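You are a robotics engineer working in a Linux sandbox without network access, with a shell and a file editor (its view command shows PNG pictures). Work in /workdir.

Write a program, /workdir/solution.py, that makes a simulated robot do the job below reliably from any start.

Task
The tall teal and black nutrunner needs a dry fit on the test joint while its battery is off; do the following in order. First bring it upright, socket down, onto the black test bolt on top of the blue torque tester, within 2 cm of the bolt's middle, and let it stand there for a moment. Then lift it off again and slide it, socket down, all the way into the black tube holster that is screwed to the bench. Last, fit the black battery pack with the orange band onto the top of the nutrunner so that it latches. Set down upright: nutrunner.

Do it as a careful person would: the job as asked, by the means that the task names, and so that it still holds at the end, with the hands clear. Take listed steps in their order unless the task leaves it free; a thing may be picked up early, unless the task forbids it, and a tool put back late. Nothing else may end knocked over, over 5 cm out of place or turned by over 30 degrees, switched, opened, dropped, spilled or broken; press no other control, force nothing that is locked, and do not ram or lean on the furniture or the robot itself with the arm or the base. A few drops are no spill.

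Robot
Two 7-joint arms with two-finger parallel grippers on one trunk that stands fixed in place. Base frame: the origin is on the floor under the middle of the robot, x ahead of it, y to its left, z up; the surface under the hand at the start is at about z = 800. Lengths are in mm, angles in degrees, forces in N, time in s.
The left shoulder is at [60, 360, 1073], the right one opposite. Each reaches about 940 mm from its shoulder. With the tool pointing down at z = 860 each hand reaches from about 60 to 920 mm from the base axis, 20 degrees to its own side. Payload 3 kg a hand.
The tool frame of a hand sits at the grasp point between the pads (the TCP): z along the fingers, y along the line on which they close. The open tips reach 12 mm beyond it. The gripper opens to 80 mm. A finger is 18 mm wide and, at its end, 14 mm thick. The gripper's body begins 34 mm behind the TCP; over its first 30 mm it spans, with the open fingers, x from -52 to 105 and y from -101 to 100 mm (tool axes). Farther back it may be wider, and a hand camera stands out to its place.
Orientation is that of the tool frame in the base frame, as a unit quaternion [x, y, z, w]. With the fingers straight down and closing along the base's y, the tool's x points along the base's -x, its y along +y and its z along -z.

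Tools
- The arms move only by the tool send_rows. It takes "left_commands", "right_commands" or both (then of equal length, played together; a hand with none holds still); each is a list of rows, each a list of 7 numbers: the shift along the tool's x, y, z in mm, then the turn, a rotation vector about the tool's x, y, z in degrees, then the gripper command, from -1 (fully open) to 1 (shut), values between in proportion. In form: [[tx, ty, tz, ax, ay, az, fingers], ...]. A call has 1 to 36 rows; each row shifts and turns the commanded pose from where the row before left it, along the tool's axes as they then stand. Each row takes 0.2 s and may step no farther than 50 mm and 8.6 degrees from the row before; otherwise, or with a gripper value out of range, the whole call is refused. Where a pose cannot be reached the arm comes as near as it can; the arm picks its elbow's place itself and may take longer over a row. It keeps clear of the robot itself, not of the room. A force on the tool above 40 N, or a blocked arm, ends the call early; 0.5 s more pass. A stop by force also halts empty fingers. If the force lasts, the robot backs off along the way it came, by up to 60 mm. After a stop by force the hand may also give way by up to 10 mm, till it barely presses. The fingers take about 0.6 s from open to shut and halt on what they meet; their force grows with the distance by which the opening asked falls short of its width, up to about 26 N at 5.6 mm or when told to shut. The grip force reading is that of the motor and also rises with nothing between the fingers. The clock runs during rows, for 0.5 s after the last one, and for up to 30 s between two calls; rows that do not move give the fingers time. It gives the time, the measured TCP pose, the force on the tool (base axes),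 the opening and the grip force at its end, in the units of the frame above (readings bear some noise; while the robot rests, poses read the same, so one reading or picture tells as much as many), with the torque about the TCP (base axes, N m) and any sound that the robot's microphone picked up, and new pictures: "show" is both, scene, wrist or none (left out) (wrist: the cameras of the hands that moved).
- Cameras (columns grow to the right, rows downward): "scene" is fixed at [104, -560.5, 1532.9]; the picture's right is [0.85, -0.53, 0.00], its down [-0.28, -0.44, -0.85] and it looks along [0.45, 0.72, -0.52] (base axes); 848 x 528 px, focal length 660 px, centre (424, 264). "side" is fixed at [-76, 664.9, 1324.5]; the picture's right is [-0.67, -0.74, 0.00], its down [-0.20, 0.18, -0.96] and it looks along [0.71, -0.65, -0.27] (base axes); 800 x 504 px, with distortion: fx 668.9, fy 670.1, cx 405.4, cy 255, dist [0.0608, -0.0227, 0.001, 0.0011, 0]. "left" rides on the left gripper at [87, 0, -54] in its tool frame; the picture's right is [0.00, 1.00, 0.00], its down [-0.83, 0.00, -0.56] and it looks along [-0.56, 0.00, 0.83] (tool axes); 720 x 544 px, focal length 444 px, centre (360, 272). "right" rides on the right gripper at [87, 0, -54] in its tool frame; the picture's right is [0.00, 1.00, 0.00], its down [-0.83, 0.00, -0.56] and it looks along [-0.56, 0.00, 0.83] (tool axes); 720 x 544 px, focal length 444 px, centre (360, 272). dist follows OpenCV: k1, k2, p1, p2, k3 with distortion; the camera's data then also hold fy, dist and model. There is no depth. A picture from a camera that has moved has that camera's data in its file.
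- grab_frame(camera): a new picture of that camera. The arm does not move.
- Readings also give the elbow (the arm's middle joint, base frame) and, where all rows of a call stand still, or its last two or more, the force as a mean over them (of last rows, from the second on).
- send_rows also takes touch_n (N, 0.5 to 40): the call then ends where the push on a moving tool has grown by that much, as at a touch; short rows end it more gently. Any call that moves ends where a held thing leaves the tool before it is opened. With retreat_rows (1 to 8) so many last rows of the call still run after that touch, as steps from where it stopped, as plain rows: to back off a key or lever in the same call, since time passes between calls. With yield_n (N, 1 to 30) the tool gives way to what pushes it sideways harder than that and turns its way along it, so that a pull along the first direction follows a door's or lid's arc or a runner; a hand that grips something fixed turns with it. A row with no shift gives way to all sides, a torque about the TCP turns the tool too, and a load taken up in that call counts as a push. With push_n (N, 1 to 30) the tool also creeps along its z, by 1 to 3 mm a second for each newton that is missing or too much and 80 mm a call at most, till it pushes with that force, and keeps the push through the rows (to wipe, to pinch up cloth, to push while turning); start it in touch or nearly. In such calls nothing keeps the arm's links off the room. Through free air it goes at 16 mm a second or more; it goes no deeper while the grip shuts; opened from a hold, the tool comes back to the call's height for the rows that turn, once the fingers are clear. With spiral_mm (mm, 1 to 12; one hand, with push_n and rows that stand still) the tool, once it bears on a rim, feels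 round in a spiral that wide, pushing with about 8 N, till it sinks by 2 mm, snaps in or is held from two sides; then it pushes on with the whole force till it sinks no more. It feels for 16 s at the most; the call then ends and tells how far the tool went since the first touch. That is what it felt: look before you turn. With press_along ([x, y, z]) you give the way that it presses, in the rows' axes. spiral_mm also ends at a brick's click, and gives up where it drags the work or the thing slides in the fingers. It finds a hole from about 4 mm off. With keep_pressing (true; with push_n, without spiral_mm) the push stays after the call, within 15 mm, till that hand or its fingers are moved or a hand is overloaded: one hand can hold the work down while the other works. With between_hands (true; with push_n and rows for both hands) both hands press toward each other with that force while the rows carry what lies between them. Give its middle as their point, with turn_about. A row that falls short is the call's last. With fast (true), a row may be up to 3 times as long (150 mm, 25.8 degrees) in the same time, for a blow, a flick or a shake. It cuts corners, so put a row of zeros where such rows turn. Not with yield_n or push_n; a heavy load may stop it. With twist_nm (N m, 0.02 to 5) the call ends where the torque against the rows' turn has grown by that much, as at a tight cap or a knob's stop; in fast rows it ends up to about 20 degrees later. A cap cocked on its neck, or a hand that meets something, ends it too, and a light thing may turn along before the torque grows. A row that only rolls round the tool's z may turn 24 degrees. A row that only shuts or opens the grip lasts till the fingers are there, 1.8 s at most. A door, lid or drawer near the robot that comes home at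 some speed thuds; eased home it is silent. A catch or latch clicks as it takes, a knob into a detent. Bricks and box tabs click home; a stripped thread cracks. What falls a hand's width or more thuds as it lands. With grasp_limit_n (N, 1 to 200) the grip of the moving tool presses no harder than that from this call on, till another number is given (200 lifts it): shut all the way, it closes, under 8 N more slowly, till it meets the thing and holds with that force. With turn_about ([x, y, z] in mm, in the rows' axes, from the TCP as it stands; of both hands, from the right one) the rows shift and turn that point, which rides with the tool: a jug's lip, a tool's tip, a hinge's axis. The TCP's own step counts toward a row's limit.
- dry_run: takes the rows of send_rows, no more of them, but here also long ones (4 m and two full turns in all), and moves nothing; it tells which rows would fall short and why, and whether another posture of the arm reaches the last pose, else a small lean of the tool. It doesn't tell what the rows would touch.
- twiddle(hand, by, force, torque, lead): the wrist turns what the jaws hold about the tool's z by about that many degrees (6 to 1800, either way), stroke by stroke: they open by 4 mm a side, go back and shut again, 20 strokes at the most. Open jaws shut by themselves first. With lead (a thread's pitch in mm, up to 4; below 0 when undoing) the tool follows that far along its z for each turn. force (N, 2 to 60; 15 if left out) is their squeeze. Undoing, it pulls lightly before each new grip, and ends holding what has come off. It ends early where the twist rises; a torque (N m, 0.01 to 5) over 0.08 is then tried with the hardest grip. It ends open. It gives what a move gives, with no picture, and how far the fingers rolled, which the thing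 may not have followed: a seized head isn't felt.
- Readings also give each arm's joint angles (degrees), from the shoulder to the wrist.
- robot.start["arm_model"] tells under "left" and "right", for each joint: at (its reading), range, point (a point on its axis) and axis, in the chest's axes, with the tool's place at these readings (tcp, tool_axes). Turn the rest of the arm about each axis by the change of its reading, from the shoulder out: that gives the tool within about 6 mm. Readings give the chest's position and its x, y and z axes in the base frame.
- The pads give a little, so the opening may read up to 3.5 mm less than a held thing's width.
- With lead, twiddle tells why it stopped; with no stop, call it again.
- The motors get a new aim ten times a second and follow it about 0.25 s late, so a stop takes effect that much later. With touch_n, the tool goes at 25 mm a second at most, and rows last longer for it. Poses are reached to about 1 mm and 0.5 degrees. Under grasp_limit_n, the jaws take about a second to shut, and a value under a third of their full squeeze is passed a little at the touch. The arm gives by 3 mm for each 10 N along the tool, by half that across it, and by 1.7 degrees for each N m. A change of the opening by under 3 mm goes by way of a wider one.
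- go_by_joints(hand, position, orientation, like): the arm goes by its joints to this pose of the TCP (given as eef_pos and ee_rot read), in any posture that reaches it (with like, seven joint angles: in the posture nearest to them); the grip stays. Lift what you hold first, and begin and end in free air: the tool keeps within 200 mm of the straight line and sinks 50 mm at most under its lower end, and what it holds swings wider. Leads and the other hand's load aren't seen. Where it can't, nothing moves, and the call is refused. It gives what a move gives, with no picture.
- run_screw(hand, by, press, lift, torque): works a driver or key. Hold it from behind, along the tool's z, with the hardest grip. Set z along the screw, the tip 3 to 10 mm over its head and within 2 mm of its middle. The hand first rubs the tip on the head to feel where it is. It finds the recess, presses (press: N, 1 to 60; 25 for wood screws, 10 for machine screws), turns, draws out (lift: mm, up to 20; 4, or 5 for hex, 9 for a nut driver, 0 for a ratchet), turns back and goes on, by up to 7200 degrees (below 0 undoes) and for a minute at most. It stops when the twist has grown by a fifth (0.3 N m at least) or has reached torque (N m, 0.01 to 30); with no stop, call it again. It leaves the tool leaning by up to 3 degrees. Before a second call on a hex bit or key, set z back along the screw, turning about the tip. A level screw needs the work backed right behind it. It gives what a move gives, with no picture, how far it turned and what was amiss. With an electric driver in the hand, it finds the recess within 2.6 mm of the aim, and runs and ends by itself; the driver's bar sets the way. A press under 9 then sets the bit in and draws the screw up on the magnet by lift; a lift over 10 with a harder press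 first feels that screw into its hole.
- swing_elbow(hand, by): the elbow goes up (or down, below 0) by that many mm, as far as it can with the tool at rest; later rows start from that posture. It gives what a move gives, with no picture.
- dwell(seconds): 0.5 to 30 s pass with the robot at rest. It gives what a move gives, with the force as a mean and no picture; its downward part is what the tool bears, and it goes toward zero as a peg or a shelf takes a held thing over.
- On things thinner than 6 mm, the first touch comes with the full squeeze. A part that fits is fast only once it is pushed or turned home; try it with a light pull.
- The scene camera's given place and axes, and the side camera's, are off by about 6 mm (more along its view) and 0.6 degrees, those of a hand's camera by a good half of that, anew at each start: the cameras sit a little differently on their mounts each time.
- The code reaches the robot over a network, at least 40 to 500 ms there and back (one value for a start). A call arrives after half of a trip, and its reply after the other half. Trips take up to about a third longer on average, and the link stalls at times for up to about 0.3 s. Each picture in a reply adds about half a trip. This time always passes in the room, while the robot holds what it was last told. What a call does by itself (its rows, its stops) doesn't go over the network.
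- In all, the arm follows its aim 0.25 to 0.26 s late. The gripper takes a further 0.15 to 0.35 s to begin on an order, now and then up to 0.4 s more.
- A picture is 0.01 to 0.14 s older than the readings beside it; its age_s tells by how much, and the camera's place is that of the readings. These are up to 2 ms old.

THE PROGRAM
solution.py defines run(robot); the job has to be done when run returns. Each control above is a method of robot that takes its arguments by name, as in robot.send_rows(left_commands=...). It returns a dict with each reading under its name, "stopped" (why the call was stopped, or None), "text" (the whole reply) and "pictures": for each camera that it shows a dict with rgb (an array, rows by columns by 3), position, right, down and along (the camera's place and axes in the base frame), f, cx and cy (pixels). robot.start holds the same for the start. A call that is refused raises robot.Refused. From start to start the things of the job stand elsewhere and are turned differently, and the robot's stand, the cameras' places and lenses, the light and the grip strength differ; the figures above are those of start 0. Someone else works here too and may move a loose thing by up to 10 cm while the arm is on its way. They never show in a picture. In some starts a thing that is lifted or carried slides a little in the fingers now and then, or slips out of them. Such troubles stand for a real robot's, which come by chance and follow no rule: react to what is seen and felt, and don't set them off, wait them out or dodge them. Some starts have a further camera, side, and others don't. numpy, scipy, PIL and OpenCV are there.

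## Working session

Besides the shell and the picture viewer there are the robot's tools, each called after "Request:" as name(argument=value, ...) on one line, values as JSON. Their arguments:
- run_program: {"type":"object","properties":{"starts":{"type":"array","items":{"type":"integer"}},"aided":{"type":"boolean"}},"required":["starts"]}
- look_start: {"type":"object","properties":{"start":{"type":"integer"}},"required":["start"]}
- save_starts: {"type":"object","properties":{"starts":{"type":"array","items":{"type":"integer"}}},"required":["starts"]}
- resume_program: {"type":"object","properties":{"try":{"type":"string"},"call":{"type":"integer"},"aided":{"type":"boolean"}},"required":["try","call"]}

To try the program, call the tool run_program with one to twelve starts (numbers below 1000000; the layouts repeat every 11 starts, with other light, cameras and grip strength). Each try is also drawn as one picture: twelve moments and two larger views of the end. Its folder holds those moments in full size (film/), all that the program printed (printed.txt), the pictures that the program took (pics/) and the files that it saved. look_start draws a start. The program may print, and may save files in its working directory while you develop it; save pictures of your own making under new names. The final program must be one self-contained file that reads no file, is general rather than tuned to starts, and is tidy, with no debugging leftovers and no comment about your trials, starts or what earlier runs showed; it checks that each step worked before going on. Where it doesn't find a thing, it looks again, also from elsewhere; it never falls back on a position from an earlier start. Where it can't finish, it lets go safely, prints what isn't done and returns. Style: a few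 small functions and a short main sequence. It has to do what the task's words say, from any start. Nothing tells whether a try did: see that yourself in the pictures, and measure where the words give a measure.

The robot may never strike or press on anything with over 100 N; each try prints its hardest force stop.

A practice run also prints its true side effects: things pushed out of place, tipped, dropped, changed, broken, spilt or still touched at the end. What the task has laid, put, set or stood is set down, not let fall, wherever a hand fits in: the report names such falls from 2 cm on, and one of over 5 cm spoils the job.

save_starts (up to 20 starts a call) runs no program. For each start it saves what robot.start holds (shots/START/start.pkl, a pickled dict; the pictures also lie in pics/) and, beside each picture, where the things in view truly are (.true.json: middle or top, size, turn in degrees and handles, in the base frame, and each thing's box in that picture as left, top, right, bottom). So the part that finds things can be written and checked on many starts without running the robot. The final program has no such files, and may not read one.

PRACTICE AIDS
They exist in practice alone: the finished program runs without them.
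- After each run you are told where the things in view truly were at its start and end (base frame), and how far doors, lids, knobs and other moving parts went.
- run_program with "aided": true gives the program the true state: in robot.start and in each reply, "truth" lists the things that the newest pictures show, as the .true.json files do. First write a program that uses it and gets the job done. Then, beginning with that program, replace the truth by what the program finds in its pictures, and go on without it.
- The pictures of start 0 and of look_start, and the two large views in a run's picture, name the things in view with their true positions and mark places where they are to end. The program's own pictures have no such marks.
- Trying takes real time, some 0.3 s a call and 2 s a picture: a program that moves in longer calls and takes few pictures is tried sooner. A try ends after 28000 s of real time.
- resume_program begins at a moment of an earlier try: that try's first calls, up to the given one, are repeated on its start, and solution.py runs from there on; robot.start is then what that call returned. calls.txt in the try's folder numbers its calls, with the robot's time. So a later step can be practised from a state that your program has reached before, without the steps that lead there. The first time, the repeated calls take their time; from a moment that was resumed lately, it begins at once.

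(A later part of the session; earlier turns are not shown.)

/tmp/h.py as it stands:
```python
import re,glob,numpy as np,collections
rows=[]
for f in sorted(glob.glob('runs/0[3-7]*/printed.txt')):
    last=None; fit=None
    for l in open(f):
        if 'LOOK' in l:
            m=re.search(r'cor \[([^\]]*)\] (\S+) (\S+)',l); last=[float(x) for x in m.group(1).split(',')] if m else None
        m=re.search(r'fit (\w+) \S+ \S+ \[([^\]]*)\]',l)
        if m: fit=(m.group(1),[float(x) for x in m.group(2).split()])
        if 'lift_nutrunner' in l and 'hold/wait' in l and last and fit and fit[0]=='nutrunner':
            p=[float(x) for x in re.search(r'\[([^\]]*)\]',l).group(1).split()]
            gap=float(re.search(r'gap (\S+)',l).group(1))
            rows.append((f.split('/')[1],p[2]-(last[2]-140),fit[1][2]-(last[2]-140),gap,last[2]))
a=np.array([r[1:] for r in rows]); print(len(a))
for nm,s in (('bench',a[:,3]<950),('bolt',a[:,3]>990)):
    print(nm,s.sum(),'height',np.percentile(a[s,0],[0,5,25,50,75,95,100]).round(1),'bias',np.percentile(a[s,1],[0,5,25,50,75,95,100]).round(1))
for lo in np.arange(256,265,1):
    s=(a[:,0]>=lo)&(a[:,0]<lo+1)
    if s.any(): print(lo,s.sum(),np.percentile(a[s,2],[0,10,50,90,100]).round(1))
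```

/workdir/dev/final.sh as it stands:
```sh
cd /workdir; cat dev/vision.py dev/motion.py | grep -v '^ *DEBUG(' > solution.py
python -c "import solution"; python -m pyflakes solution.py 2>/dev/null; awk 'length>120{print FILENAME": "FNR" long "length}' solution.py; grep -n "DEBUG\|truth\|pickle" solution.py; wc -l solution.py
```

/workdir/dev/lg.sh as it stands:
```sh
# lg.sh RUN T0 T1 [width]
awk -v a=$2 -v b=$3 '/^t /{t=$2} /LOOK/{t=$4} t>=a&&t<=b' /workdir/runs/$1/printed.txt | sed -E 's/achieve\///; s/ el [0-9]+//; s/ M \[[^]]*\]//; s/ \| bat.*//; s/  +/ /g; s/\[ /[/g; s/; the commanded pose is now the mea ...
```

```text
truly, parts that move: direction switch slides from 0 (shut) to 12 (open) mm: 0 at the start, 0 to 0.2 on the way, 0 at the end; nutrunner trigger slides from 0 (shut) to 6 (open) mm: -0 at the start, -0 to -0 on the way, -0 at the end; pallet switch turns from 0 (shut) to 90 (open) degrees: 0 at the start, 0 to 0 on the way, 0 at the end; left nest clamp turns from 0 (shut) to 100 (open) degrees: 0 at the start, 0 to 0 on the way, 0 at the end; right nest clamp turns from 0 (shut) to 100 (open) degrees: 0 at the start, 0 to 0 on the way, 0 at the end; test bolt turns from 0 (shut) to 790 (open) degrees: 0 at the start, 0 to 0 on the way, 0 at the end; emergency stop button slides from 0 (shut) to 8 (open) mm: 0 at the start, 0 to 0 on the way, 0 at the end; scanner trigger slides from 0 (shut) to 4 (open) mm: -0 at the start, -0 to -0 on the way, -0 at the end
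                                                                                                                                                                                                                                                                                                                                                                                                                                                                                                                                                                                                                                                                                                                                                                                                                                                                                                                                                                                                                                                                                                                                                                                                                                                                                                                                                                                                                                                                                                                                                                                                                                                                                                                                                                                                                                                                                                                                                                                                                                                                                                                                                                                                                                                                                                                                                                                                                                                                                                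                                                                                           RETURNED

start 158: the program ran to its end; ended at 590 s after 223 calls; force stops 0; side effects: none; picture: runs/077_start158/film.png
truly, at the start (base frame, mm): cordless nutrunner middle [399.0, 296.0, 940.0], turned -179.0 degrees; torque tester middle [680.0, 125.0, 826.0], turned -90.0 degrees; tool holster top [720.0, 270.0, 812.0], turned -90.0 degrees; direction switch middle [369.0, 301.0, 1062.0], slid to 0.0 (shut 0.0, open 12.0); nutrunner trigger middle [399.0, 269.0, 1000.0], slid to -0.0 (shut 0.0, open 6.0)
truly, at the end (base frame, mm): cordless nutrunner middle [720.0, 271.0, 955.0], turned -22.0 degrees; torque tester middle [680.0, 125.0, 826.0], turned -90.0 degrees; tool holster top [720.0, 270.0, 812.0], turned -90.0 degrees; battery pack middle [720.0, 273.0, 1121.0], turned -22.0 degrees; direction switch middle [745.0, 256.0, 1077.0], slid to 0.0 (shut 0.0, open 12.0); nutrunner trigger middle [730.0, 297.0, 1014.0], slid to -0.0 (shut 0.0, open 6.0); seat pan middle [729.0, -510.0, 843.0], turned -90.0 degrees; left nest clamp middle [705.0, -270.0, 882.0], turned to 0.0 degrees (shut 0.0, open 100.0); pallet switch middle [675.0, 455.0, 882.0], turned to 0.0 degrees (shut 0.0, open 90.0); emergency stop button middle [770.0, 440.0, 898.0], slid to 0.0 (shut 0.0, open 8.0); test bolt middle [700.0, 125.0, 856.0], turned to 0.0 degrees (shut 0.0, open 790.0); alignment pin middle [645.0, -200.0, 827.0], turned -70.0 degrees
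truly, parts that move: direction switch slides from 0 (shut) to 12 (open) mm: 0 at the start, 0 to 0.2 on the way, 0 at the end; nutrunner trigger slides from 0 (shut) to 6 (open) mm: -0 at the start, -0 to -0 on the way, -0 at the end; left nest clamp turns from 0 (shut) to 100 (open) degrees: 0 at the start, 0 to 0 on the way, 0 at the end; right nest clamp turns from 0 (shut) to 100 (open) degrees: 0 at the start, 0 to 0 on the way, 0 at the end; test bolt turns from 0 (shut) to 790 (open) degrees: 0 at the start, 0 to 0 on the way, 0 at the end; pallet switch turns from 0 (shut) to 90 (open) degrees: 0 at the start, 0 to 0 on the way, 0 at the end; emergency stop button slides from 0 (shut) to 8 (open) mm: 0 at the start, 0 to 0 on the way, 0 at the end; scanner trigger slides from 0 (shut) to 4 (open) mm: -0 at the start, -0 to -0 on the way, -0 at the end
                                                                                                                                                                                                                                                                                                                                                                                                                                                                                                                                                                                                                                                                                                                                                                                                                                                                                                                                                                                                                                                                                                                                                                                                                                                                                                                                                                                                                                                                                                                                                                                     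                                                                                                                                                                                                                                                                                                                                                                                                                                                                                                                                                                                                                                                                                                                                                                                                                                                                                                                                                                                                      RETURNED

start 159: the program ran to its end; ended at 432 s after 158 calls; force stops 0; side effects: none; picture: runs/077_start159/film.png
truly, at the start (base frame, mm): cordless nutrunner middle [582.0, 83.0, 940.0], turned 170.0 degrees; torque tester middle [730.0, 125.0, 826.0], turned -90.0 degrees; tool holster top [770.0, 270.0, 812.0], turned -90.0 degrees; direction switch middle [554.0, 94.0, 1062.0], slid to 0.0 (shut 0.0, open 12.0); nutrunner trigger middle [577.0, 56.0, 1000.0], slid to -0.0 (shut 0.0, open 6.0); pallet switch middle [725.0, 455.0, 882.0], turned to 0.0 degrees (shut 0.0, open 90.0); slide switch middle [725.0, 545.0, 882.0], turned to 0.0 degrees (shut 0.0, open 90.0); emergency stop button middle [820.0, 440.0, 898.0], slid to 0.0 (shut 0.0, open 8.0); clamp switch middle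 [725.0, 635.0, 882.0], turned to 0.0 degrees (shut 0.0, open 90.0); left nest clamp middle [755.0, -270.0, 882.0], turned to 0.0 degrees (shut 0.0, open 100.0)
truly, at the end (base frame, mm): cordless nutrunner middle [769.0, 271.0, 954.0], turned -22.0 degrees; torque tester middle [730.0, 125.0, 826.0], turned -90.0 degrees; tool holster top [770.0, 270.0, 812.0], turned -90.0 degrees; battery pack middle [769.0, 273.0, 1120.0], turned -22.0 degrees; direction switch middle [794.0, 256.0, 1076.0], slid to 0.1 (shut 0.0, open 12.0); nutrunner trigger middle [779.0, 297.0, 1014.0], slid to -0.0 (shut 0.0, open 6.0); seat pan middle [779.0, -510.0, 843.0], turned -90.0 degrees; left nest clamp middle [755.0, -270.0, 882.0], turned to 0.0 degrees (shut 0.0, open 100.0); pallet switch middle [725.0, 455.0, 882.0], turned to 0.0 degrees (shut 0.0, open 90.0); right nest clamp middle [755.0, -751.0, 882.0], turned to 0.0 degrees (shut 0.0, open 100.0); emergency stop button middle [820.0, 440.0, 898.0], slid to 0.0 (shut 0.0, open 8.0); test bolt middle [750.0, 125.0, 856.0], turned to 0.0 degrees (shut 0.0, open 790.0); alignment pin middle [695.0, -200.0, 827.0], turned -70.0 degrees
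truly, parts that move: direction switch slides from 0 (shut) to 12 (open) mm: 0 at the start, 0 to 0.1 on the way, 0.1 at the end; nutrunner trigger slides from 0 (shut) to 6 (open) mm: -0 at the start, -0 to -0 on the way, -0 at the end; pallet switch turns from 0 (shut) to 90 (open) degrees: 0 at the start, 0 to 0 on the way, 0 at the end; slide switch turns from 0 (shut) to 90 (open) degrees: 0 at the start, 0 to 0 on the way, 0 at the end; emergency stop button slides from 0 (shut) to 8 (open) mm: 0 at the start, 0 to 0 on the way, 0 at the end; clamp switch turns from 0 (shut) to 90 (open) degrees: 0 at the start, 0 to 0 on the way, 0 at the end; left nest clamp turns from 0 (shut) to 100 (open) degrees: 0 at the start, 0 to 0 on the way, 0 at the end; right nest clamp turns from 0 (shut) to 100 (open) degrees: 0 at the start, 0 to 0 on the way, 0 at the end
                                                                                                                                                                                                                                                                                                                                                                                                                                                                                                                                                                                                                                                                                                                                                                                                                                                                                                                                                                                                                                                                                                                                                                                                                                                                                                                                                                                                                                                                                                                                                                                   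                                                                                                                                                                                                                                                                                                                                                                                                                                                                                                                                                                                                                                                                                                                                                                                                                                                                                                                                                                                                        RETURNED

start 160: the program ran to its end; ended at 365 s after 150 calls; force stops 0; side effects: none; picture: runs/077_start160/film.png
truly, at the start (base frame, mm): cordless nutrunner middle [490.0, -26.0, 940.0], turned 139.0 degrees; torque tester middle [680.0, 25.0, 826.0], turned -90.0 degrees; tool holster top [720.0, 170.0, 812.0], turned -90.0 degrees; direction switch middle [471.0, -2.0, 1062.0], slid to 0.0 (shut 0.0, open 12.0); nutrunner trigger middle [472.0, -47.0, 1000.0], slid to -0.0 (shut 0.0, open 6.0); pallet switch middle [675.0, 355.0, 882.0], turned to 0.0 degrees (shut 0.0, open 90.0); emergency stop button middle [770.0, 340.0, 898.0], slid to 0.0 (shut 0.0, open 8.0); slide switch middle [675.0, 445.0, 882.0], turned to 0.0 degrees (shut 0.0, open 90.0); reset button middle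 [765.0, 445.0, 876.0], slid to -0.0 (shut 0.0, open 4.0); clamp switch middle [675.0, 535.0, 882.0], turned to 0.0 degrees (shut 0.0, open 90.0); left nest clamp middle [705.0, -370.0, 882.0], turned to 0.0 degrees (shut 0.0, open 100.0); flange bolt middle [645.0, -185.0, 826.0], turned -44.0 degrees; battery pack middle [480.0, -200.0, 826.0], turned -90.0 degrees
truly, at the end (base frame, mm): cordless nutrunner middle [721.0, 171.0, 956.0], turned -27.0 degrees; torque tester middle [680.0, 25.0, 826.0], turned -90.0 degrees; tool holster top [720.0, 170.0, 812.0], turned -90.0 degrees; battery pack middle [721.0, 174.0, 1122.0], turned -26.0 degrees; direction switch middle [745.0, 154.0, 1078.0], slid to 0.2 (shut 0.0, open 12.0); nutrunner trigger middle [733.0, 196.0, 1016.0], slid to -0.0 (shut 0.0, open 6.0); left nest clamp middle [705.0, -370.0, 882.0], turned to 0.0 degrees (shut 0.0, open 100.0); seat pan middle [729.0, -610.0, 843.0], turned -90.0 degrees; alignment pin middle [645.0, -300.0, 827.0], turned -70.0 degrees; alignment pin middle [645.0, -265.0, 827.0], turned -90.0 degrees; pallet switch middle [675.0, 355.0, 882.0], turned to 0.0 degrees (shut 0.0, open 90.0); emergency stop button middle [770.0, 340.0, 898.0], slid to 0.0 (shut 0.0, open 8.0); test bolt middle [700.0, 25.0, 856.0], turned to 0.0 degrees (shut 0.0, open 790.0); flange bolt middle [645.0, -185.0, 826.0], turned -44.0 degrees; flange bolt middle [680.0, -185.0, 826.0], turned 25.0 degrees
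truly, parts that move: direction switch slides from 0 (shut) to 12 (open) mm: 0 at the start, 0 to 0.2 on the way, 0.2 at the end; nutrunner trigger slides from 0 (shut) to 6 (open) mm: -0 at the start, -0 to -0 on the way, -0 at the end; pallet switch turns from 0 (shut) to 90 (open) degrees: 0 at the start, 0 to 0 on the way, 0 at the end; emergency stop button slides from 0 (shut) to 8 (open) mm: 0 at the start, 0 to 0 on the way, 0 at the end; slide switch turns from 0 (shut) to 90 (open) degrees: 0 at the start, 0 to 0 on the way, 0 at the end; reset button slides from 0 (shut) to 4 (open) mm: -0 at the start, -0 to -0 on the way, -0 at the end; clamp switch turns from 0 (shut) to 90 (open) degrees: 0 at the start, 0 to 0 on the way, 0 at the end; left nest clamp turns from 0 (shut) to 100 (open) degrees: 0 at the start, 0 to 0 on the way, 0 at the end
                                                                                                                                                                                                                                                                                                                                                                                                                                                                                                                                                                                                                                                                                                                                                                                                                                                                                                                                                                                                                                                                                                                                                                                                                                                                                                                                                                                                                                                                                                                                                                                         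                                                                                                                                                                                                                                                                                                                                                                                                                                                                                                                                                                                                                                                                                                                                                                                                                                                                                                                                                                                                  RETURNED

start 161: the program ran to its end; ended at 445 s after 170 calls; force stops 0; side effects: none; picture: runs/077_start161/film.png
truly, at the start (base frame, mm): cordless nutrunner middle [444.0, 192.0, 940.0], turned -100.0 degrees; torque tester middle [680.0, 75.0, 826.0], turned -90.0 degrees; tool holster top [720.0, 220.0, 812.0], turned -90.0 degrees; direction switch middle [433.0, 164.0, 1062.0], slid to 0.0 (shut 0.0, open 12.0); nutrunner trigger middle [471.0, 187.0, 1000.0], slid to -0.0 (shut 0.0, open 6.0); pallet switch middle [675.0, 405.0, 882.0], turned to 0.0 degrees (shut 0.0, open 90.0); slide switch middle [675.0, 495.0, 882.0], turned to 0.0 degrees (shut 0.0, open 90.0); emergency stop button middle [770.0, 390.0, 898.0], slid to 0.0 (shut 0.0, open 8.0)
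truly, at the end (base frame, mm): cordless nutrunner middle [721.0, 221.0, 954.0], turned -23.0 degrees; torque tester middle [680.0, 75.0, 826.0], turned -90.0 degrees; tool holster top [720.0, 220.0, 812.0], turned -90.0 degrees; battery pack middle [722.0, 223.0, 1120.0], turned -23.0 degrees; direction switch middle [746.0, 206.0, 1076.0], slid to 0.0 (shut 0.0, open 12.0); nutrunner trigger middle [732.0, 247.0, 1013.0], slid to -0.0 (shut 0.0, open 6.0); left nest clamp middle [705.0, -320.0, 882.0], turned to 0.0 degrees (shut 0.0, open 100.0); seat pan middle [729.0, -560.0, 843.0], turned -90.0 degrees; alignment pin middle [645.0, -250.0, 827.0], turned -70.0 degrees; pallet switch middle [675.0, 405.0, 882.0], turned to 0.0 degrees (shut 0.0, open 90.0); alignment pin middle [645.0, -215.0, 827.0], turned -90.0 degrees; emergency stop button middle [770.0, 390.0, 898.0], slid to 0.0 (shut 0.0, open 8.0); test bolt middle [700.0, 75.0, 856.0], turned to 0.0 degrees (shut 0.0, open 790.0)
truly, parts that move: direction switch slides from 0 (shut) to 12 (open) mm: 0 at the start, 0 to 0 on the way, 0 at the end; nutrunner trigger slides from 0 (shut) to 6 (open) mm: -0 at the start, -0 to -0 on the way, -0 at the end; pallet switch turns from 0 (shut) to 90 (open) degrees: 0 at the start, 0 to 0 on the way, 0 at the end; slide switch turns from 0 (shut) to 90 (open) degrees: 0 at the start, 0 to 0 on the way, 0 at the end; emergency stop button slides from 0 (shut) to 8 (open) mm: 0 at the start, 0 to 0 on the way, 0 at the end; left nest clamp turns from 0 (shut) to 100 (open) degrees: 0 at the start, 0 to 0 on the way, 0 at the end; test bolt turns from 0 (shut) to 790 (open) degrees: 0 at the start, 0 to 0 on the way, 0 at the end; scanner trigger slides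 from 0 (shut) to 4 (open) mm: -0 at the start, -0 to -0 on the way, -0 at the end
                                                                                                                                                                                                                                                                                                                                                                                                                                                                                                                                                                                                                                                                                                                                                                                                                                                                                                                                                                                                                                                                                                                                                                                                                                                                                                                                                                                                                                                                                                                                                                                                                                                                                                                                                                                                                                                                                                                                                                                                                                                                                                                                                                                                                                                                                                                                                                                                             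                                                                                                                                                                              RETURNED

start 163: the program ran to its end; ended at 418 s after 179 calls; force stops 0; side effects: none; picture: runs/077_start163/film.png
truly, at the start (base frame, mm): cordless nutrunner middle [543.0, 344.0, 940.0], turned -151.0 degrees; torque tester middle [730.0, 125.0, 826.0], turned -90.0 degrees; tool holster top [770.0, 270.0, 812.0], turned -90.0 degrees; direction switch middle [514.0, 335.0, 1062.0], slid to 0.0 (shut 0.0, open 12.0); nutrunner trigger middle [556.0, 320.0, 1000.0], slid to -0.0 (shut 0.0, open 6.0); battery pack middle [530.0, -100.0, 826.0], turned -90.0 degrees
truly, at the end (base frame, mm): cordless nutrunner middle [771.0, 271.0, 955.0], turned -23.0 degrees; torque tester middle [730.0, 125.0, 826.0], turned -90.0 degrees; tool holster top [770.0, 270.0, 812.0], turned -90.0 degrees; battery pack middle [772.0, 274.0, 1121.0], turned -23.0 degrees; direction switch middle [796.0, 256.0, 1077.0], slid to 0.1 (shut 0.0, open 12.0); nutrunner trigger middle [781.0, 297.0, 1014.0], slid to -0.0 (shut 0.0, open 6.0); seat pan middle [779.0, -510.0, 843.0], turned -90.0 degrees; left nest clamp middle [755.0, -270.0, 882.0], turned to 0.0 degrees (shut 0.0, open 100.0); pallet switch middle [725.0, 455.0, 882.0], turned to 0.0 degrees (shut 0.0, open 90.0); right nest clamp middle [755.0, -751.0, 882.0], turned to 0.0 degrees (shut 0.0, open 100.0); emergency stop button middle [820.0, 440.0, 898.0], slid to 0.0 (shut 0.0, open 8.0); test bolt middle [750.0, 125.0, 856.0], turned to 0.0 degrees (shut 0.0, open 790.0); alignment pin middle [695.0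, -200.0, 827.0], turned -70.0 degrees
truly, parts that move: direction switch slides from 0 (shut) to 12 (open) mm: 0 at the start, 0 to 0.3 on the way, 0.1 at the end; nutrunner trigger slides from 0 (shut) to 6 (open) mm: -0 at the start, -0 to -0 on the way, -0 at the end; left nest clamp turns from 0 (shut) to 100 (open) degrees: 0 at the start, 0 to 0 on the way, 0 at the end; right nest clamp turns from 0 (shut) to 100 (open) degrees: 0 at the start, 0 to 0 on the way, 0 at the end; test bolt turns from 0 (shut) to 790 (open) degrees: 0 at the start, 0 to 0 on the way, 0 at the end; pallet switch turns from 0 (shut) to 90 (open) degrees: 0 at the start, 0 to 0 on the way, 0 at the end; emergency stop button slides from 0 (shut) to 8 (open) mm: 0 at the start, 0 to 0 on the way, 0 at the end; scanner trigger slides from 0 (shut) to 4 (open) mm: -0 at the start, -0 to -0 on the way, -0 at the end
                                                                                                                                                                                                                                                                                                                                                                                                                                                                                                                                                                                                                                                                                                                                                                                                                                                                                                                                                                                                                                                                                                                                                                                                                                                                                                                                                                                                                                                                                                                                            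                                                                                                                                                                                                                                                                                                                                                                                                                                                                                                                                                                                                                                                                                                                                                                                                                                                                                                                                                                                                                                               RETURNED

start 165: the program ran to its end; ended at 558 s after 222 calls; force stops 0; side effects: none; picture: runs/077_start165/film.png
truly, at the start (base frame, mm): cordless nutrunner middle [418.0, 140.0, 940.0], turned -103.0 degrees; torque tester middle [680.0, 75.0, 826.0], turned -90.0 degrees; tool holster top [720.0, 220.0, 812.0], turned -90.0 degrees; direction switch middle [405.0, 113.0, 1062.0], slid to 0.0 (shut 0.0, open 12.0); nutrunner trigger middle [444.0, 134.0, 1000.0], slid to -0.0 (shut 0.0, open 6.0); pallet switch middle [675.0, 405.0, 882.0], turned to 0.0 degrees (shut 0.0, open 90.0); emergency stop button middle [770.0, 390.0, 898.0], slid to 0.0 (shut 0.0, open 8.0); slide switch middle [675.0, 495.0, 882.0], turned to 0.0 degrees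 (shut 0.0, open 90.0); reset button middle [765.0, 495.0, 876.0], slid to -0.0 (shut 0.0, open 4.0); test bolt middle [700.0, 75.0, 856.0], turned to 0.0 degrees (shut 0.0, open 790.0)
truly, at the end (base frame, mm): cordless nutrunner middle [721.0, 221.0, 954.0], turned -22.0 degrees; torque tester middle [680.0, 75.0, 826.0], turned -90.0 degrees; tool holster top [720.0, 220.0, 812.0], turned -90.0 degrees; battery pack middle [722.0, 222.0, 1120.0], turned -22.0 degrees; direction switch middle [747.0, 205.0, 1076.0], slid to 0.0 (shut 0.0, open 12.0); nutrunner trigger middle [732.0, 246.0, 1014.0], slid to -0.0 (shut 0.0, open 6.0); left nest clamp middle [705.0, -319.0, 882.0], turned to 0.0 degrees (shut 0.0, open 100.0); seat pan middle [729.0, -560.0, 843.0], turned -90.0 degrees; alignment pin middle [645.0, -250.0, 827.0], turned -70.0 degrees; pallet switch middle [675.0, 405.0, 882.0], turned to 0.0 degrees (shut 0.0, open 90.0); alignment pin middle [645.0, -215.0, 827.0], turned -90.0 degrees; emergency stop button middle [770.0, 390.0, 898.0], slid to 0.0 (shut 0.0, open 8.0); test bolt middle [700.0, 75.0, 856.0], turned to 0.0 degrees (shut 0.0, open 790.0)
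truly, parts that move: direction switch slides from 0 (shut) to 12 (open) mm: 0 at the start, 0 to 0.2 on the way, 0 at the end; nutrunner trigger slides from 0 (shut) to 6 (open) mm: -0 at the start, -0 to -0 on the way, -0 at the end; pallet switch turns from 0 (shut) to 90 (open) degrees: 0 at the start, 0 to 0 on the way, 0 at the end; emergency stop button slides from 0 (shut) to 8 (open) mm: 0 at the start, 0 to 0 on the way, 0 at the end; slide switch turns from 0 (shut) to 90 (open) degrees: 0 at the start, 0 to 0 on the way, 0 at the end; reset button slides from 0 (shut) to 4 (open) mm: -0 at the start, -0 to -0 on the way, -0 at the end; test bolt turns from 0 (shut) to 790 (open) degrees: 0 at the start, 0 to 0 on the way, 0 at the end; left nest clamp turns from 0 (shut) to 100 (open) degrees: 0 at the start, 0 to 0 on the way, 0 at the end
                                                                                                                                                                                                                                                                                                                                                                                                                                                                                                                                                                                                                                                                                                                                                                                                                                                                                                                                                                                                                                                                                                                                                                                                                                                                                                                                                                                                                                                                                                                                                                                             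                                                                                                                                                                                                                                                                                                                                                                                                                                                                                                                                                                                                                                                                                                                                                                                                                                                                                                                                                                                              RETURNED

start 166: the program ran to its end; ended at 449 s after 162 calls; force stops 0; side effects: none; picture: runs/077_start166/film.png
truly, at the start (base frame, mm): cordless nutrunner middle [606.0, 155.0, 940.0], turned -34.0 degrees; torque tester middle [680.0, 125.0, 826.0], turned -90.0 degrees; tool holster top [720.0, 270.0, 812.0], turned -90.0 degrees; direction switch middle [627.0, 134.0, 1062.0], slid to 0.0 (shut 0.0, open 12.0); nutrunner trigger middle [621.0, 177.0, 1000.0], slid to -0.0 (shut 0.0, open 6.0); pallet switch middle [675.0, 455.0, 882.0], turned to 0.0 degrees (shut 0.0, open 90.0)
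truly, at the end (base frame, mm): cordless nutrunner middle [721.0, 271.0, 954.0], turned -22.0 degrees; torque tester middle [680.0, 125.0, 826.0], turned -90.0 degrees; tool holster top [720.0, 270.0, 812.0], turned -90.0 degrees; battery pack middle [722.0, 273.0, 1120.0], turned -22.0 degrees; direction switch middle [746.0, 256.0, 1076.0], slid to 0.3 (shut 0.0, open 12.0); nutrunner trigger middle [731.0, 297.0, 1013.0], slid to -0.0 (shut 0.0, open 6.0); seat pan middle [729.0, -510.0, 843.0], turned -90.0 degrees; left nest clamp middle [705.0, -270.0, 882.0], turned to 0.0 degrees (shut 0.0, open 100.0); right nest clamp middle [705.0, -751.0, 882.0], turned to 0.0 degrees (shut 0.0, open 100.0); pallet switch middle [675.0, 455.0, 882.0], turned to 0.0 degrees (shut 0.0, open 90.0); emergency stop button middle [770.0, 440.0, 898.0], slid to 0.0 (shut 0.0, open 8.0); test bolt middle [700.0, 125.0, 856.0], turned to 0.0 degrees (shut 0.0, open 790.0); alignment pin middle [645.0, -200.0, 827.0], turned -70.0 degrees
truly, parts that move: direction switch slides from 0 (shut) to 12 (open) mm: 0 at the start, 0 to 0.5 on the way, 0.3 at the end; nutrunner trigger slides from 0 (shut) to 6 (open) mm: -0 at the start, -0 to -0 on the way, -0 at the end; pallet switch turns from 0 (shut) to 90 (open) degrees: 0 at the start, 0 to 0 on the way, 0 at the end; left nest clamp turns from 0 (shut) to 100 (open) degrees: 0 at the start, 0 to 0 on the way, 0 at the end; right nest clamp turns from 0 (shut) to 100 (open) degrees: 0 at the start, 0 to 0 on the way, 0 at the end; test bolt turns from 0 (shut) to 790 (open) degrees: 0 at the start, 0 to 0 on the way, 0 at the end; emergency stop button slides from 0 (shut) to 8 (open) mm: 0 at the start, 0 to 0 on the way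, 0 at the end; scanner trigger slides from 0 (shut) to 4 (open) mm: -0 at the start, -0 to -0 on the way, -0 at the end
                                                                                                                                                                                                                                                                                                                                                                                                                                                                                                                                                                                                                                                                                                                                                                                                                                                                                                                                                                                                                                                                                                                                                                                                                                                                                                                                                                                                                                                                                                                                                                                                                                                                                                                                                                                                                                                                                                                                                                                                                                                                                                                                                                                                                                                                                                                                                                       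                                                                                                                                                                                                                    RETURNED

start 167: the program ran to its end; ended at 384 s after 150 calls; force stops 0; side effects: none; picture: runs/077_start167/film.png
truly, at the start (base frame, mm): cordless nutrunner middle [357.0, 190.0, 940.0], turned 133.0 degrees; torque tester middle [630.0, 75.0, 826.0], turned -90.0 degrees; tool holster top [670.0, 220.0, 812.0], turned -90.0 degrees; direction switch middle [341.0, 216.0, 1062.0], slid to 0.0 (shut 0.0, open 12.0); nutrunner trigger middle [337.0, 172.0, 1000.0], slid to -0.0 (shut 0.0, open 6.0)
truly, at the end (base frame, mm): cordless nutrunner middle [671.0, 221.0, 954.0], turned -23.0 degrees; torque tester middle [630.0, 75.0, 826.0], turned -90.0 degrees; tool holster top [670.0, 220.0, 812.0], turned -90.0 degrees; battery pack middle [673.0, 221.0, 1120.0], turned -23.0 degrees; direction switch middle [697.0, 204.0, 1076.0], slid to 0.1 (shut 0.0, open 12.0); nutrunner trigger middle [682.0, 246.0, 1014.0], slid to -0.0 (shut 0.0, open 6.0); left nest clamp middle [655.0, -319.0, 882.0], turned to 0.0 degrees (shut 0.0, open 100.0); seat pan middle [679.0, -560.0, 843.0], turned -90.0 degrees; alignment pin middle [595.0, -250.0, 827.0], turned -70.0 degrees; pallet switch middle [625.0, 405.0, 882.0], turned to 0.0 degrees (shut 0.0, open 90.0); alignment pin middle [595.0, -215.0, 827.0], turned -90.0 degrees; right nest clamp middle [655.0, -801.0, 882.0], turned to 0.0 degrees (shut 0.0, open 100.0); emergency stop button middle [720.0, 390.0, 898.0], slid to 0.0 (shut 0.0, open 8.0); test bolt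 middle [650.0, 75.0, 856.0], turned to 0.0 degrees (shut 0.0, open 790.0)
truly, parts that move: direction switch slides from 0 (shut) to 12 (open) mm: 0 at the start, 0 to 0.1 on the way, 0.1 at the end; nutrunner trigger slides from 0 (shut) to 6 (open) mm: -0 at the start, -0 to -0 on the way, -0 at the end; left nest clamp turns from 0 (shut) to 100 (open) degrees: 0 at the start, 0 to 0 on the way, 0 at the end; right nest clamp turns from 0 (shut) to 100 (open) degrees: 0 at the start, 0 to 0 on the way, 0 at the end; test bolt turns from 0 (shut) to 790 (open) degrees: 0 at the start, 0 to 0 on the way, 0 at the end; pallet switch turns from 0 (shut) to 90 (open) degrees: 0 at the start, 0 to 0 on the way, 0 at the end; emergency stop button slides from 0 (shut) to 8 (open) mm: 0 at the start, 0 to 0 on the way, 0 at the end; scanner trigger slides from 0 (shut) to 4 (open) mm: -0 at the start, -0 to -0 on the way, -0 at the end
                                                                                                                                                                                                                                                                                                                                                                                                                                                                                                                                                                                                                                                                                                                                                                                                                                                                                                                                                                                                                                                                                                                                                                                                                                                                                                                                                                                                                                                                                                        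                                                                                                                                                                                                                                                                                                                                                                                                                                                                                                                                                                                                                                                                                                                                                                                                                                                                                                                                                                                                                                                                                   RETURNED

start 94: the program ran to its end; ended at 356 s after 144 calls; force stops 0; side effects: none; picture: runs/077_start94/film.png
truly, at the start (base frame, mm): cordless nutrunner middle [490.0, -26.0, 940.0], turned 139.0 degrees; torque tester middle [680.0, 25.0, 826.0], turned -90.0 degrees; tool holster top [720.0, 170.0, 812.0], turned -90.0 degrees; left nest clamp middle [705.0, -370.0, 882.0], turned to 0.0 degrees (shut 0.0, open 100.0); nutrunner trigger middle [472.0, -47.0, 1000.0], slid to -0.0 (shut 0.0, open 6.0); emergency stop button middle [770.0, 340.0, 898.0], slid to 0.0 (shut 0.0, open 8.0); pallet switch middle [675.0, 355.0, 882.0], turned to 0.0 degrees (shut 0.0, open 90.0); alignment pin middle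 [645.0, -300.0, 827.0], turned -70.0 degrees; alignment pin middle [645.0, -265.0, 827.0], turned -90.0 degrees; flange bolt middle [645.0, -185.0, 826.0], turned -44.0 degrees; flange bolt middle [680.0, -185.0, 826.0], turned 25.0 degrees; flange bolt middle [645.0, -140.0, 826.0], turned -67.0 degrees; slide switch middle [675.0, 445.0, 882.0], turned to 0.0 degrees (shut 0.0, open 90.0); flange bolt middle [680.0, -140.0, 826.0], turned 2.0 degrees; test bolt middle [700.0, 25.0, 856.0], turned to 0.0 degrees (shut 0.0, open 790.0); battery pack middle [480.0, -200.0, 826.0], turned -90.0 degrees
truly, at the end (base frame, mm): cordless nutrunner middle [721.0, 171.0, 955.0], turned -25.0 degrees; torque tester middle [680.0, 25.0, 826.0], turned -90.0 degrees; tool holster top [720.0, 170.0, 812.0], turned -90.0 degrees; battery pack middle [722.0, 172.0, 1121.0], turned -25.0 degrees; direction switch middle [746.0, 154.0, 1077.0], slid to 0.1 (shut 0.0, open 12.0); nutrunner trigger middle [733.0, 196.0, 1014.0], slid to -0.0 (shut 0.0, open 6.0); left nest clamp middle [705.0, -370.0, 882.0], turned to 0.0 degrees (shut 0.0, open 100.0); seat pan middle [729.0, -610.0, 843.0], turned -90.0 degrees; alignment pin middle [645.0, -300.0, 827.0], turned -70.0 degrees; alignment pin middle [645.0, -265.0, 827.0], turned -90.0 degrees; pallet switch middle [675.0, 355.0, 882.0], turned to 0.0 degrees (shut 0.0, open 90.0); emergency stop button middle [770.0, 340.0, 898.0], slid to 0.0 (shut 0.0, open 8.0); test bolt middle [700.0, 25.0, 856.0], turned to 0.0 degrees (shut 0.0, open 790.0); flange bolt middle [645.0, -185.0, 826.0], turned -44.0 degrees; flange bolt middle [680.0, -185.0, 826.0], turned 25.0 degrees
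truly, parts that move: left nest clamp turns from 0 (shut) to 100 (open) degrees: 0 at the start, 0 to 0 on the way, 0 at the end; nutrunner trigger slides from 0 (shut) to 6 (open) mm: -0 at the start, -0 to -0 on the way, -0 at the end; emergency stop button slides from 0 (shut) to 8 (open) mm: 0 at the start, 0 to 0 on the way, 0 at the end; pallet switch turns from 0 (shut) to 90 (open) degrees: 0 at the start, 0 to 0 on the way, 0 at the end; slide switch turns from 0 (shut) to 90 (open) degrees: 0 at the start, 0 to 0 on the way, 0 at the end; test bolt turns from 0 (shut) to 790 (open) degrees: 0 at the start, 0 to 0 on the way, 0 at the end; direction switch slides from 0 (shut) to 12 (open) mm: 0 at the start, 0 to 0.1 on the way, 0.1 at the end; scanner trigger slides from 0 (shut) to 4 (open) mm: -0 at the start, -0 to -0 on the way, -0 at the end
                                                                                                                                                                                                                                                                                                                                                                                                                                                                                                                                                                                                                                                                                                                                                                                                                                                                                                                                                                                                                                                                                                                                                                                                                                                                                                                                                                                                                                                                                                                                                                                        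                                                                                                                                                                                                                                                                                                                                                                                                                                                                                                                                                                                                                                                                                                                                                                                                                                                                                                                                                                                                   RETURNED
```

```bash
cd /workdir; sed -i "s#runs/0\[3-7\]\*#runs/077*#" /tmp/h.py; python /tmp/h.py; python dev/brief.py 077 160 | head -70; grep -n "force on the tool\|fell short" runs/077_start151/printed.txt | cut -c1-300
```

```text
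28
bench 16 height [259.8 260.  260.8 261.4 261.8 262.7 262.9] bias [-1.3 -1.3 -0.5 -0.2  0.2  0.4  0.6]
bolt 12 height [259.7 259.8 260.5 260.8 261.2 262.  262.5] bias [-1.4 -1.3 -1.  -0.6 -0.4  0.1  0.4]
259 3 [61.9 62.  62.2 62.3 62.3]
260 10 [61.9 61.9 62.1 62.2 62.4]
261 12 [61.8 61.9 62.  62.2 62.2]
262 3 [61.7 61.8 62.2 62.3 62.3]
== 077_start94 RETURNED ['355.8'] hold62 p0 hold62 p-6 p-1 hold49 SNAP
== 077_start151 RETURNED ['708.4'] hold62 SLIP dry_fit/lift_nutrunner/brin [95s #6] N slipped out of the left hand. down hold62 [213s #12] Trouble: a move fell short (stopped in row 6 (ri down ho
== 077_start153 RETURNED ['631.5'] hold62 p-1 hold61 p-2 p0 hold49 SLIP fit_battery/carry_over/carr [347s #28] battery slipped out of the left hand. hold50 SLIP fit_battery/carry_over/carr [427s 
== 077_start157 RETURNED ['404.8'] hold61 p0 hold62 p-5 p0 hold49 SNAP
== 077_start158 RETURNED ['589.5'] hold62 SLIP dry_fit/bring/carry/move [92s #7] N slipped out of the left hand. down hold61 p0 hold62 p-1 p0 hold49 SLIP fit_battery/carry_over/carr [461s #37] ba
== 077_start159 RETURNED ['431.4'] hold61 p5 p5 p6 p-1 hold61 p-1 p-2 hold49 SNAP
== 077_start160 RETURNED ['364.9'] hold62 p0 hold61 p33 p-1 p1 hold49 SNAP
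== 077_start161 RETURNED ['444.7'] hold62 p0 hold62 p-8 p-2 hold50 SLIP fit_battery/carry_over/carr [328s #27] battery slipped out of the left hand. hold49 SNAP
== 077_start163 RETURNED ['417.5'] hold61 p6 p6 p0 p0 hold62 p-1 p0 hold49 SNAP
== 077_start165 RETURNED ['558.0'] hold62 SLIP dry_fit/bring/carry/move [87s #7] N slipped out of the left hand. down hold62 p0 p4 p0 hold62 p-2 p-2 hold49 SNAP
== 077_start166 RETURNED ['448.5'] hold62 p5 p6 p0 hold61 p6 p33 p-2 p-2 hold50 SNAP
== 077_start167 RETURNED ['384.4'] hold62 p6 p-1 hold62 p-6 p-2 hold50 SNAP
90:t 213.9 achieve/dry_fit/lift_nutrunner/bring/carry/move [ 515.2   93.2 1122.4] yaw -21 el 1398 F [ 0.3  0.  -0.7] M [0.0, 0.01, 0.0] gap 65.8 0.1 STOP ['stopped in row 6 (right hand): the force on the tool passed its limit at 40 N (the readings are from after the stop); the commanded pose is now 
91:Trouble: a move fell short (stopped in row 6 (right hand): the force on the tool passed its limit at 40 N (the readings are from after the stop); the commanded pose is now the measured one).
```

```bash
cd /workdir; sh dev/lg.sh 077_start151 195 275 330
```

```text
t 195.7 dry_fit/lift_nutrunner/reach_for/hold/wait [516.8 93.2 1060. ] yaw -21 F [-0.2 -0.3 -0.1] gap 62.0 35.7 
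 LOOK 12 t 196.8 dry_fit/lift_nutrunner/look_at_load | cor [516.0, 93.0, 940.0] -21.0 0
 near 0.90 0 [516. 92.1 800.1] yaw -20.9 tilt 0.4
 held [27.2 -1.4 258.5] 0.89
t 199.9 dry_fit/lift_nutrunner/post [478.2 -10.4 1010.9] yaw 69 F [0.2 0.2 -0.4] gap 80.0 0.1 [24 2 4 148 134 68 -159]
t 203.4 lift_nutrunner/post/move [496.4 42.5 990.2] yaw 69 F [-0.1 0. 0. ] gap 80.0 0.0 [22 11 11 139 139 65 -163]
t 207.0 lift_nutrunner/post/move [516.4 93.3 989.8] yaw 69 F [-0.3 0. 0.3] gap 80.0 0.1 [25 17 12 130 142 60 -163]
t 210.9 dry_fit/post/part/wait [516.3 93.3 989.9] yaw 69 F [-0.1 0. -0.1] gap 46.1 0.0 [25 17 12 130 142 60 -163]
t 213.9 dry_fit/bring/carry/move [515.2 93.2 1122.4] yaw -21 F [0.3 0. -0.7] gap 65.8 0.1 STOP ['stopped in row 6 (right hand): the force on the tool passed its limit at 40 N (the readings are from after the stop)'] | other F [0. 0.1 -2.3] gap 47.3 [25 11 13 130 141 55 -158]
Trouble: a move fell short (stopped in row 6 (right hand): the force on the tool passed its limit at 40 N (the readings are from after the stop)).
t 216.7 clear_hand/put_down/move [515.9 92.6 1174.9] yaw -21 F [-0.1 -0.1 0.2] gap 0.1 28.1 | other F [0.2 -0.1 -9. ] gap 47.5 [26 3 14 129 139 49 -152]
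t 218.8 catch/hold/wait [514.6 93. 1104.3] yaw 69 F [-0.1 0.3 -8.4] gap 47.2 35.1 [26 3 14 129 139 49 -152]
t 221.5 catch/shift/move [515.9 92.9 1199.7] yaw -21 F [-0.2 0.1 -0.1] gap 0.1 28.3 
t 223.9 catch/part/wait [516.2 93. 1199.4] yaw -21 F [0. 0.1 0. ] gap 79.4 0.1 
t 226.6 catch/put_down/move [516.1 93.3 1142.7] yaw 69 F [-0.1 -0.1 -8.1] gap 47.2 34.8 | other F [0.6 -0.2 0.9] gap 79.4 [26 0 14 128 137 46 -148]
t 229.3 catch/put_down/move [515.3 93.8 1144.4] yaw 70 F [-0. 0. -8.5] gap 47.2 35.0 | other F [0.6 -0.5 -0.1] gap 79.4 [26 0 14 128 135 47 -146]
t 232.3 catch/put_down/move [514.1 92.9 1052.7] yaw 70 F [-0.1 -0.3 -8.4] gap 47.2 35.2 | other F [0. 0. -0.3] gap 79.4 [25 9 13 131 140 56 -157]
t 235.1 clear_hand/catch/bring/carry/move [514.4 95. 1053.2] yaw 70 F [-0.1 0.2 -8.6] gap 47.2 34.6 | other F [0.3 0. -1. ] gap 79.4 [25 10 13 130 140 56 -157]
 LOOK 13 t 236.2 clear_hand/put_down/bring/look_at_load | cor [516.0, 99.0, 958.0] -24.0 1
 near 0.85 2 [517.5 100.2 818.1] yaw -23.7 tilt 0.7
 held [235.1 -1.8 5.1] 8.54
t 239.3 clear_hand/catch/bring/carry/move [512.9 90.8 1059.2] yaw 74 F [-0.4 -0.2 -8.3] gap 47.2 34.9 | other F [-0.1 0.3 -0.6] gap 79.4 [24 9 13 130 134 57 -153]
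 LOOK 14 t 240.5 clear_hand/put_down/bring/look_at_load | cor [514.0, 94.0, 964.0] -20.0 0
 near 0.85 0 [515. 93.3 823.8] yaw -20.2 tilt 0.2
 held [235.4 -1.3 4.7] 0.69
t 243.5 clear_hand/catch/bring/carry/move [512.2 90.3 1060.1] yaw 74 F [0.1 0.1 -8.6] gap 47.0 35.0 | other F [-0.2 0.9 -0.3] gap 79.4 [24 8 13 130 134 57 -153]
t 246.9 clear_hand/catch/shift/move/move [512.9 90.3 1035.6] yaw 74 F [1. 0.3 -6.6] gap 47.0 34.0 STOP ['stopped in row 12 (right hand): touch'] | other F [0.1 -0.2 0.1] gap 79.4 [24 12 12 130 134 59 -155]
t 248.6 clear_hand/catch/let_go/force/wait [512.9 90.3 1035.6] yaw 74 F [0.2 0.2 -6. ] gap 47.0 34.5 | other F [-0.6 0.2 0.2] gap 79.4 [24 12 12 130 134 59 -155]
t 250.4 clear_hand/catch/let_go/shift/move [512.9 90.3 1035.6] yaw 74 F [0.1 -0.1 -5.6] gap 47.0 34.7 | other F [0.5 0.5 0.4] gap 79.4 [24 12 12 130 134 59 -155]
t 252.1 clear_hand/catch/let_go/force/wait [512.8 90.3 1035.6] yaw 74 F [-0.1 -0.2 -5.5] gap 47.0 35.2 | other F [-0.4 -0.4 0.4] gap 79.4 [24 12 12 130 134 59 -155]
t 253.7 clear_hand/catch/let_go/shift/move [511.7 90.7 1035.7] yaw 74 F [0.8 -0.2 -5.5] gap 47.0 34.9 | other F [0.4 -0.2 -0.9] gap 79.4 [24 11 12 130 134 59 -156]
t 255.4 clear_hand/catch/let_go/force/wait [511.7 90.7 1035.7] yaw 74 F [0.9 -0. -5.2] gap 47.0 34.9 | other F [-0.1 -0.7 -0.7] gap 79.4 [24 11 12 130 134 59 -156]
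t 257.3 clear_hand/catch/let_go/shift/move [512.7 91.3 1035.7] yaw 74 F [0.2 0. -1.6] gap 47.0 34.5 | other F [0.7 0.5 0.8] gap 79.4 [24 12 12 130 134 59 -156]
t 259.1 clear_hand/catch/let_go/force/wait [512.6 91.2 1035.7] yaw 74 F [0.5 -0.3 -0.4] gap 47.0 34.4 | other F [0. 0.4 -0.3] gap 79.4 [24 12 12 130 134 59 -156]
t 260.6 clear_hand/catch/let_go/open/wait [512.8 91.3 1035.7] yaw 74 F [0.1 -0.6 2.3] gap 47.4 11.6 | other F [0.9 0.3 0.5] gap 79.4 [24 12 12 130 134 59 -156]
t 262.2 clear_hand/catch/let_go/open/wait [512.3 91.1 1035.6] yaw 74 F [0.6 -0.2 0.8] gap 47.4 4.7 | other F [1. -0.6 0.4] gap 79.4 [24 12 12 130 134 59 -156]
t 263.7 clear_hand/catch/let_go/open/wait [512.3 91.1 1035.6] yaw 74 F [0.2 -0.1 -0.2] gap 47.4 3.7 | other F [0.1 -0.5 -0.5] gap 79.4 [24 12 12 130 134 59 -156]
t 266.8 clear_hand/catch/put_down/open/part/wait [512.3 91.2 1035.9] yaw 74 F [0.1 -0.3 -0.2] gap 56.2 0.1 | other F [-0.7 -0.7 0.2] gap 79.4 [24 12 12 130 134 59 -156]
t 268.6 clear_hand/catch/put_down/open/part/wait [512.3 91.2 1035.9] yaw 74 F [-0. -0.1 -0.4] gap 74.1 0.1 | other F [-0.7 -0.1 -0.6] gap 79.4 [24 12 12 130 134 59 -156]
t 272.1 clear_hand/put_down/shift/move [511.9 90.6 1004. ] yaw 74 F [-0.2 0.2 -0.3] gap 74.1 0.2 | other F [0.7 0.7 -0.8] gap 79.4 [24 16 12 130 135 61 -159]
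t 274.1 withdraw/part/wait [511.9 90.6 1004.1] yaw 74 F [0.2 0. 0.1] gap 80.0 0.1 [24 16 12 130 135 61 -159]
```

```bash
cd /workdir; sh dev/final.sh; cp solution.py dev/final_078.py; md5sum solution.py; cat dev/boltcheck.py
```

```text
975 solution.py
136c5386f57f04cd7ba32d04d183f0cd  solution.py
exec(open('/workdir/dev/vt.py').read())
builtins.VERB=False
SH={0:(0,0),1:(0,50),2:(-50,0),3:(50,0),4:(0,50),5:(50,50),6:(0,-50),7:(0,0),8:(0,0),9:(50,50),10:(0,0)}
CAM=np.array([[0,1,0],[-.83,0,-.56],[-.56,0,.83]]).T; CAM=Rotation.from_matrix(CAM).as_matrix()
ims=[]
for d in sorted(glob.glob(f'/workdir/runs/{sys.argv[1]}*')):
    s=int(d.split('start')[1]); C=[l.split() for l in open(d+'/calls.txt')]
    dw=[c for c in C if c[-1]=='dwell']
    if not dw: print(s,'no dwell'); continue
    n,t=int(dw[-1][0]),float(dw[-1][1])
    bolt=np.r_[np.add((700,75),SH[s%11]),854.7]; best=None
    for f in sorted(glob.glob(d+'/pics/*_left.json')):
        if int(f.split('/')[-1][:3])<=n: continue
        j=json.load(open(f)); R=Rotation.from_matrix(np.c_[j['right'],j['down'],j['along']]).as_matrix()@CAM.T
        tool=Pose(np.array(j['position'])-R@CAMERA_AT,R)
        if abs(tool.p[2]-TRAVEL)<15 and np.linalg.norm(tool.p[:2]-bolt[:2])<40:
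            j['rgb']=cv2.imread(f[:-4]+'png')[:,:,::-1]; v=View(j,Pose(),tool); v.raw=j['rgb']
            [v.hide(tool((FINGER+Y*40)*(1,k,1))) for k in (-1,1)]
            g=best_of(sighting(v,NUTRUNNER,carried(bolt)+o,IN_HAND) for o in np.r_[np.zeros((1,3)),5*np.eye(3),-5*np.eye(3)])
            if g.support>.7: best=g; break
    if not best: print(s,'NOT FOUND'); continue
    print(s,f[-13:-10],'dwell at',t,'support %.2f'%best.support,'foot-bolt',(best.pose.p-bolt).round(1),'tilt %.1f'%best.pose.tilt)
    im=draw(v,[],crop=False,size=(360,272)); cv2.putText(im,str(s),(5,20),0,.7,(0,255,255),2); ims.append(im)
sheet(ims,4)
```

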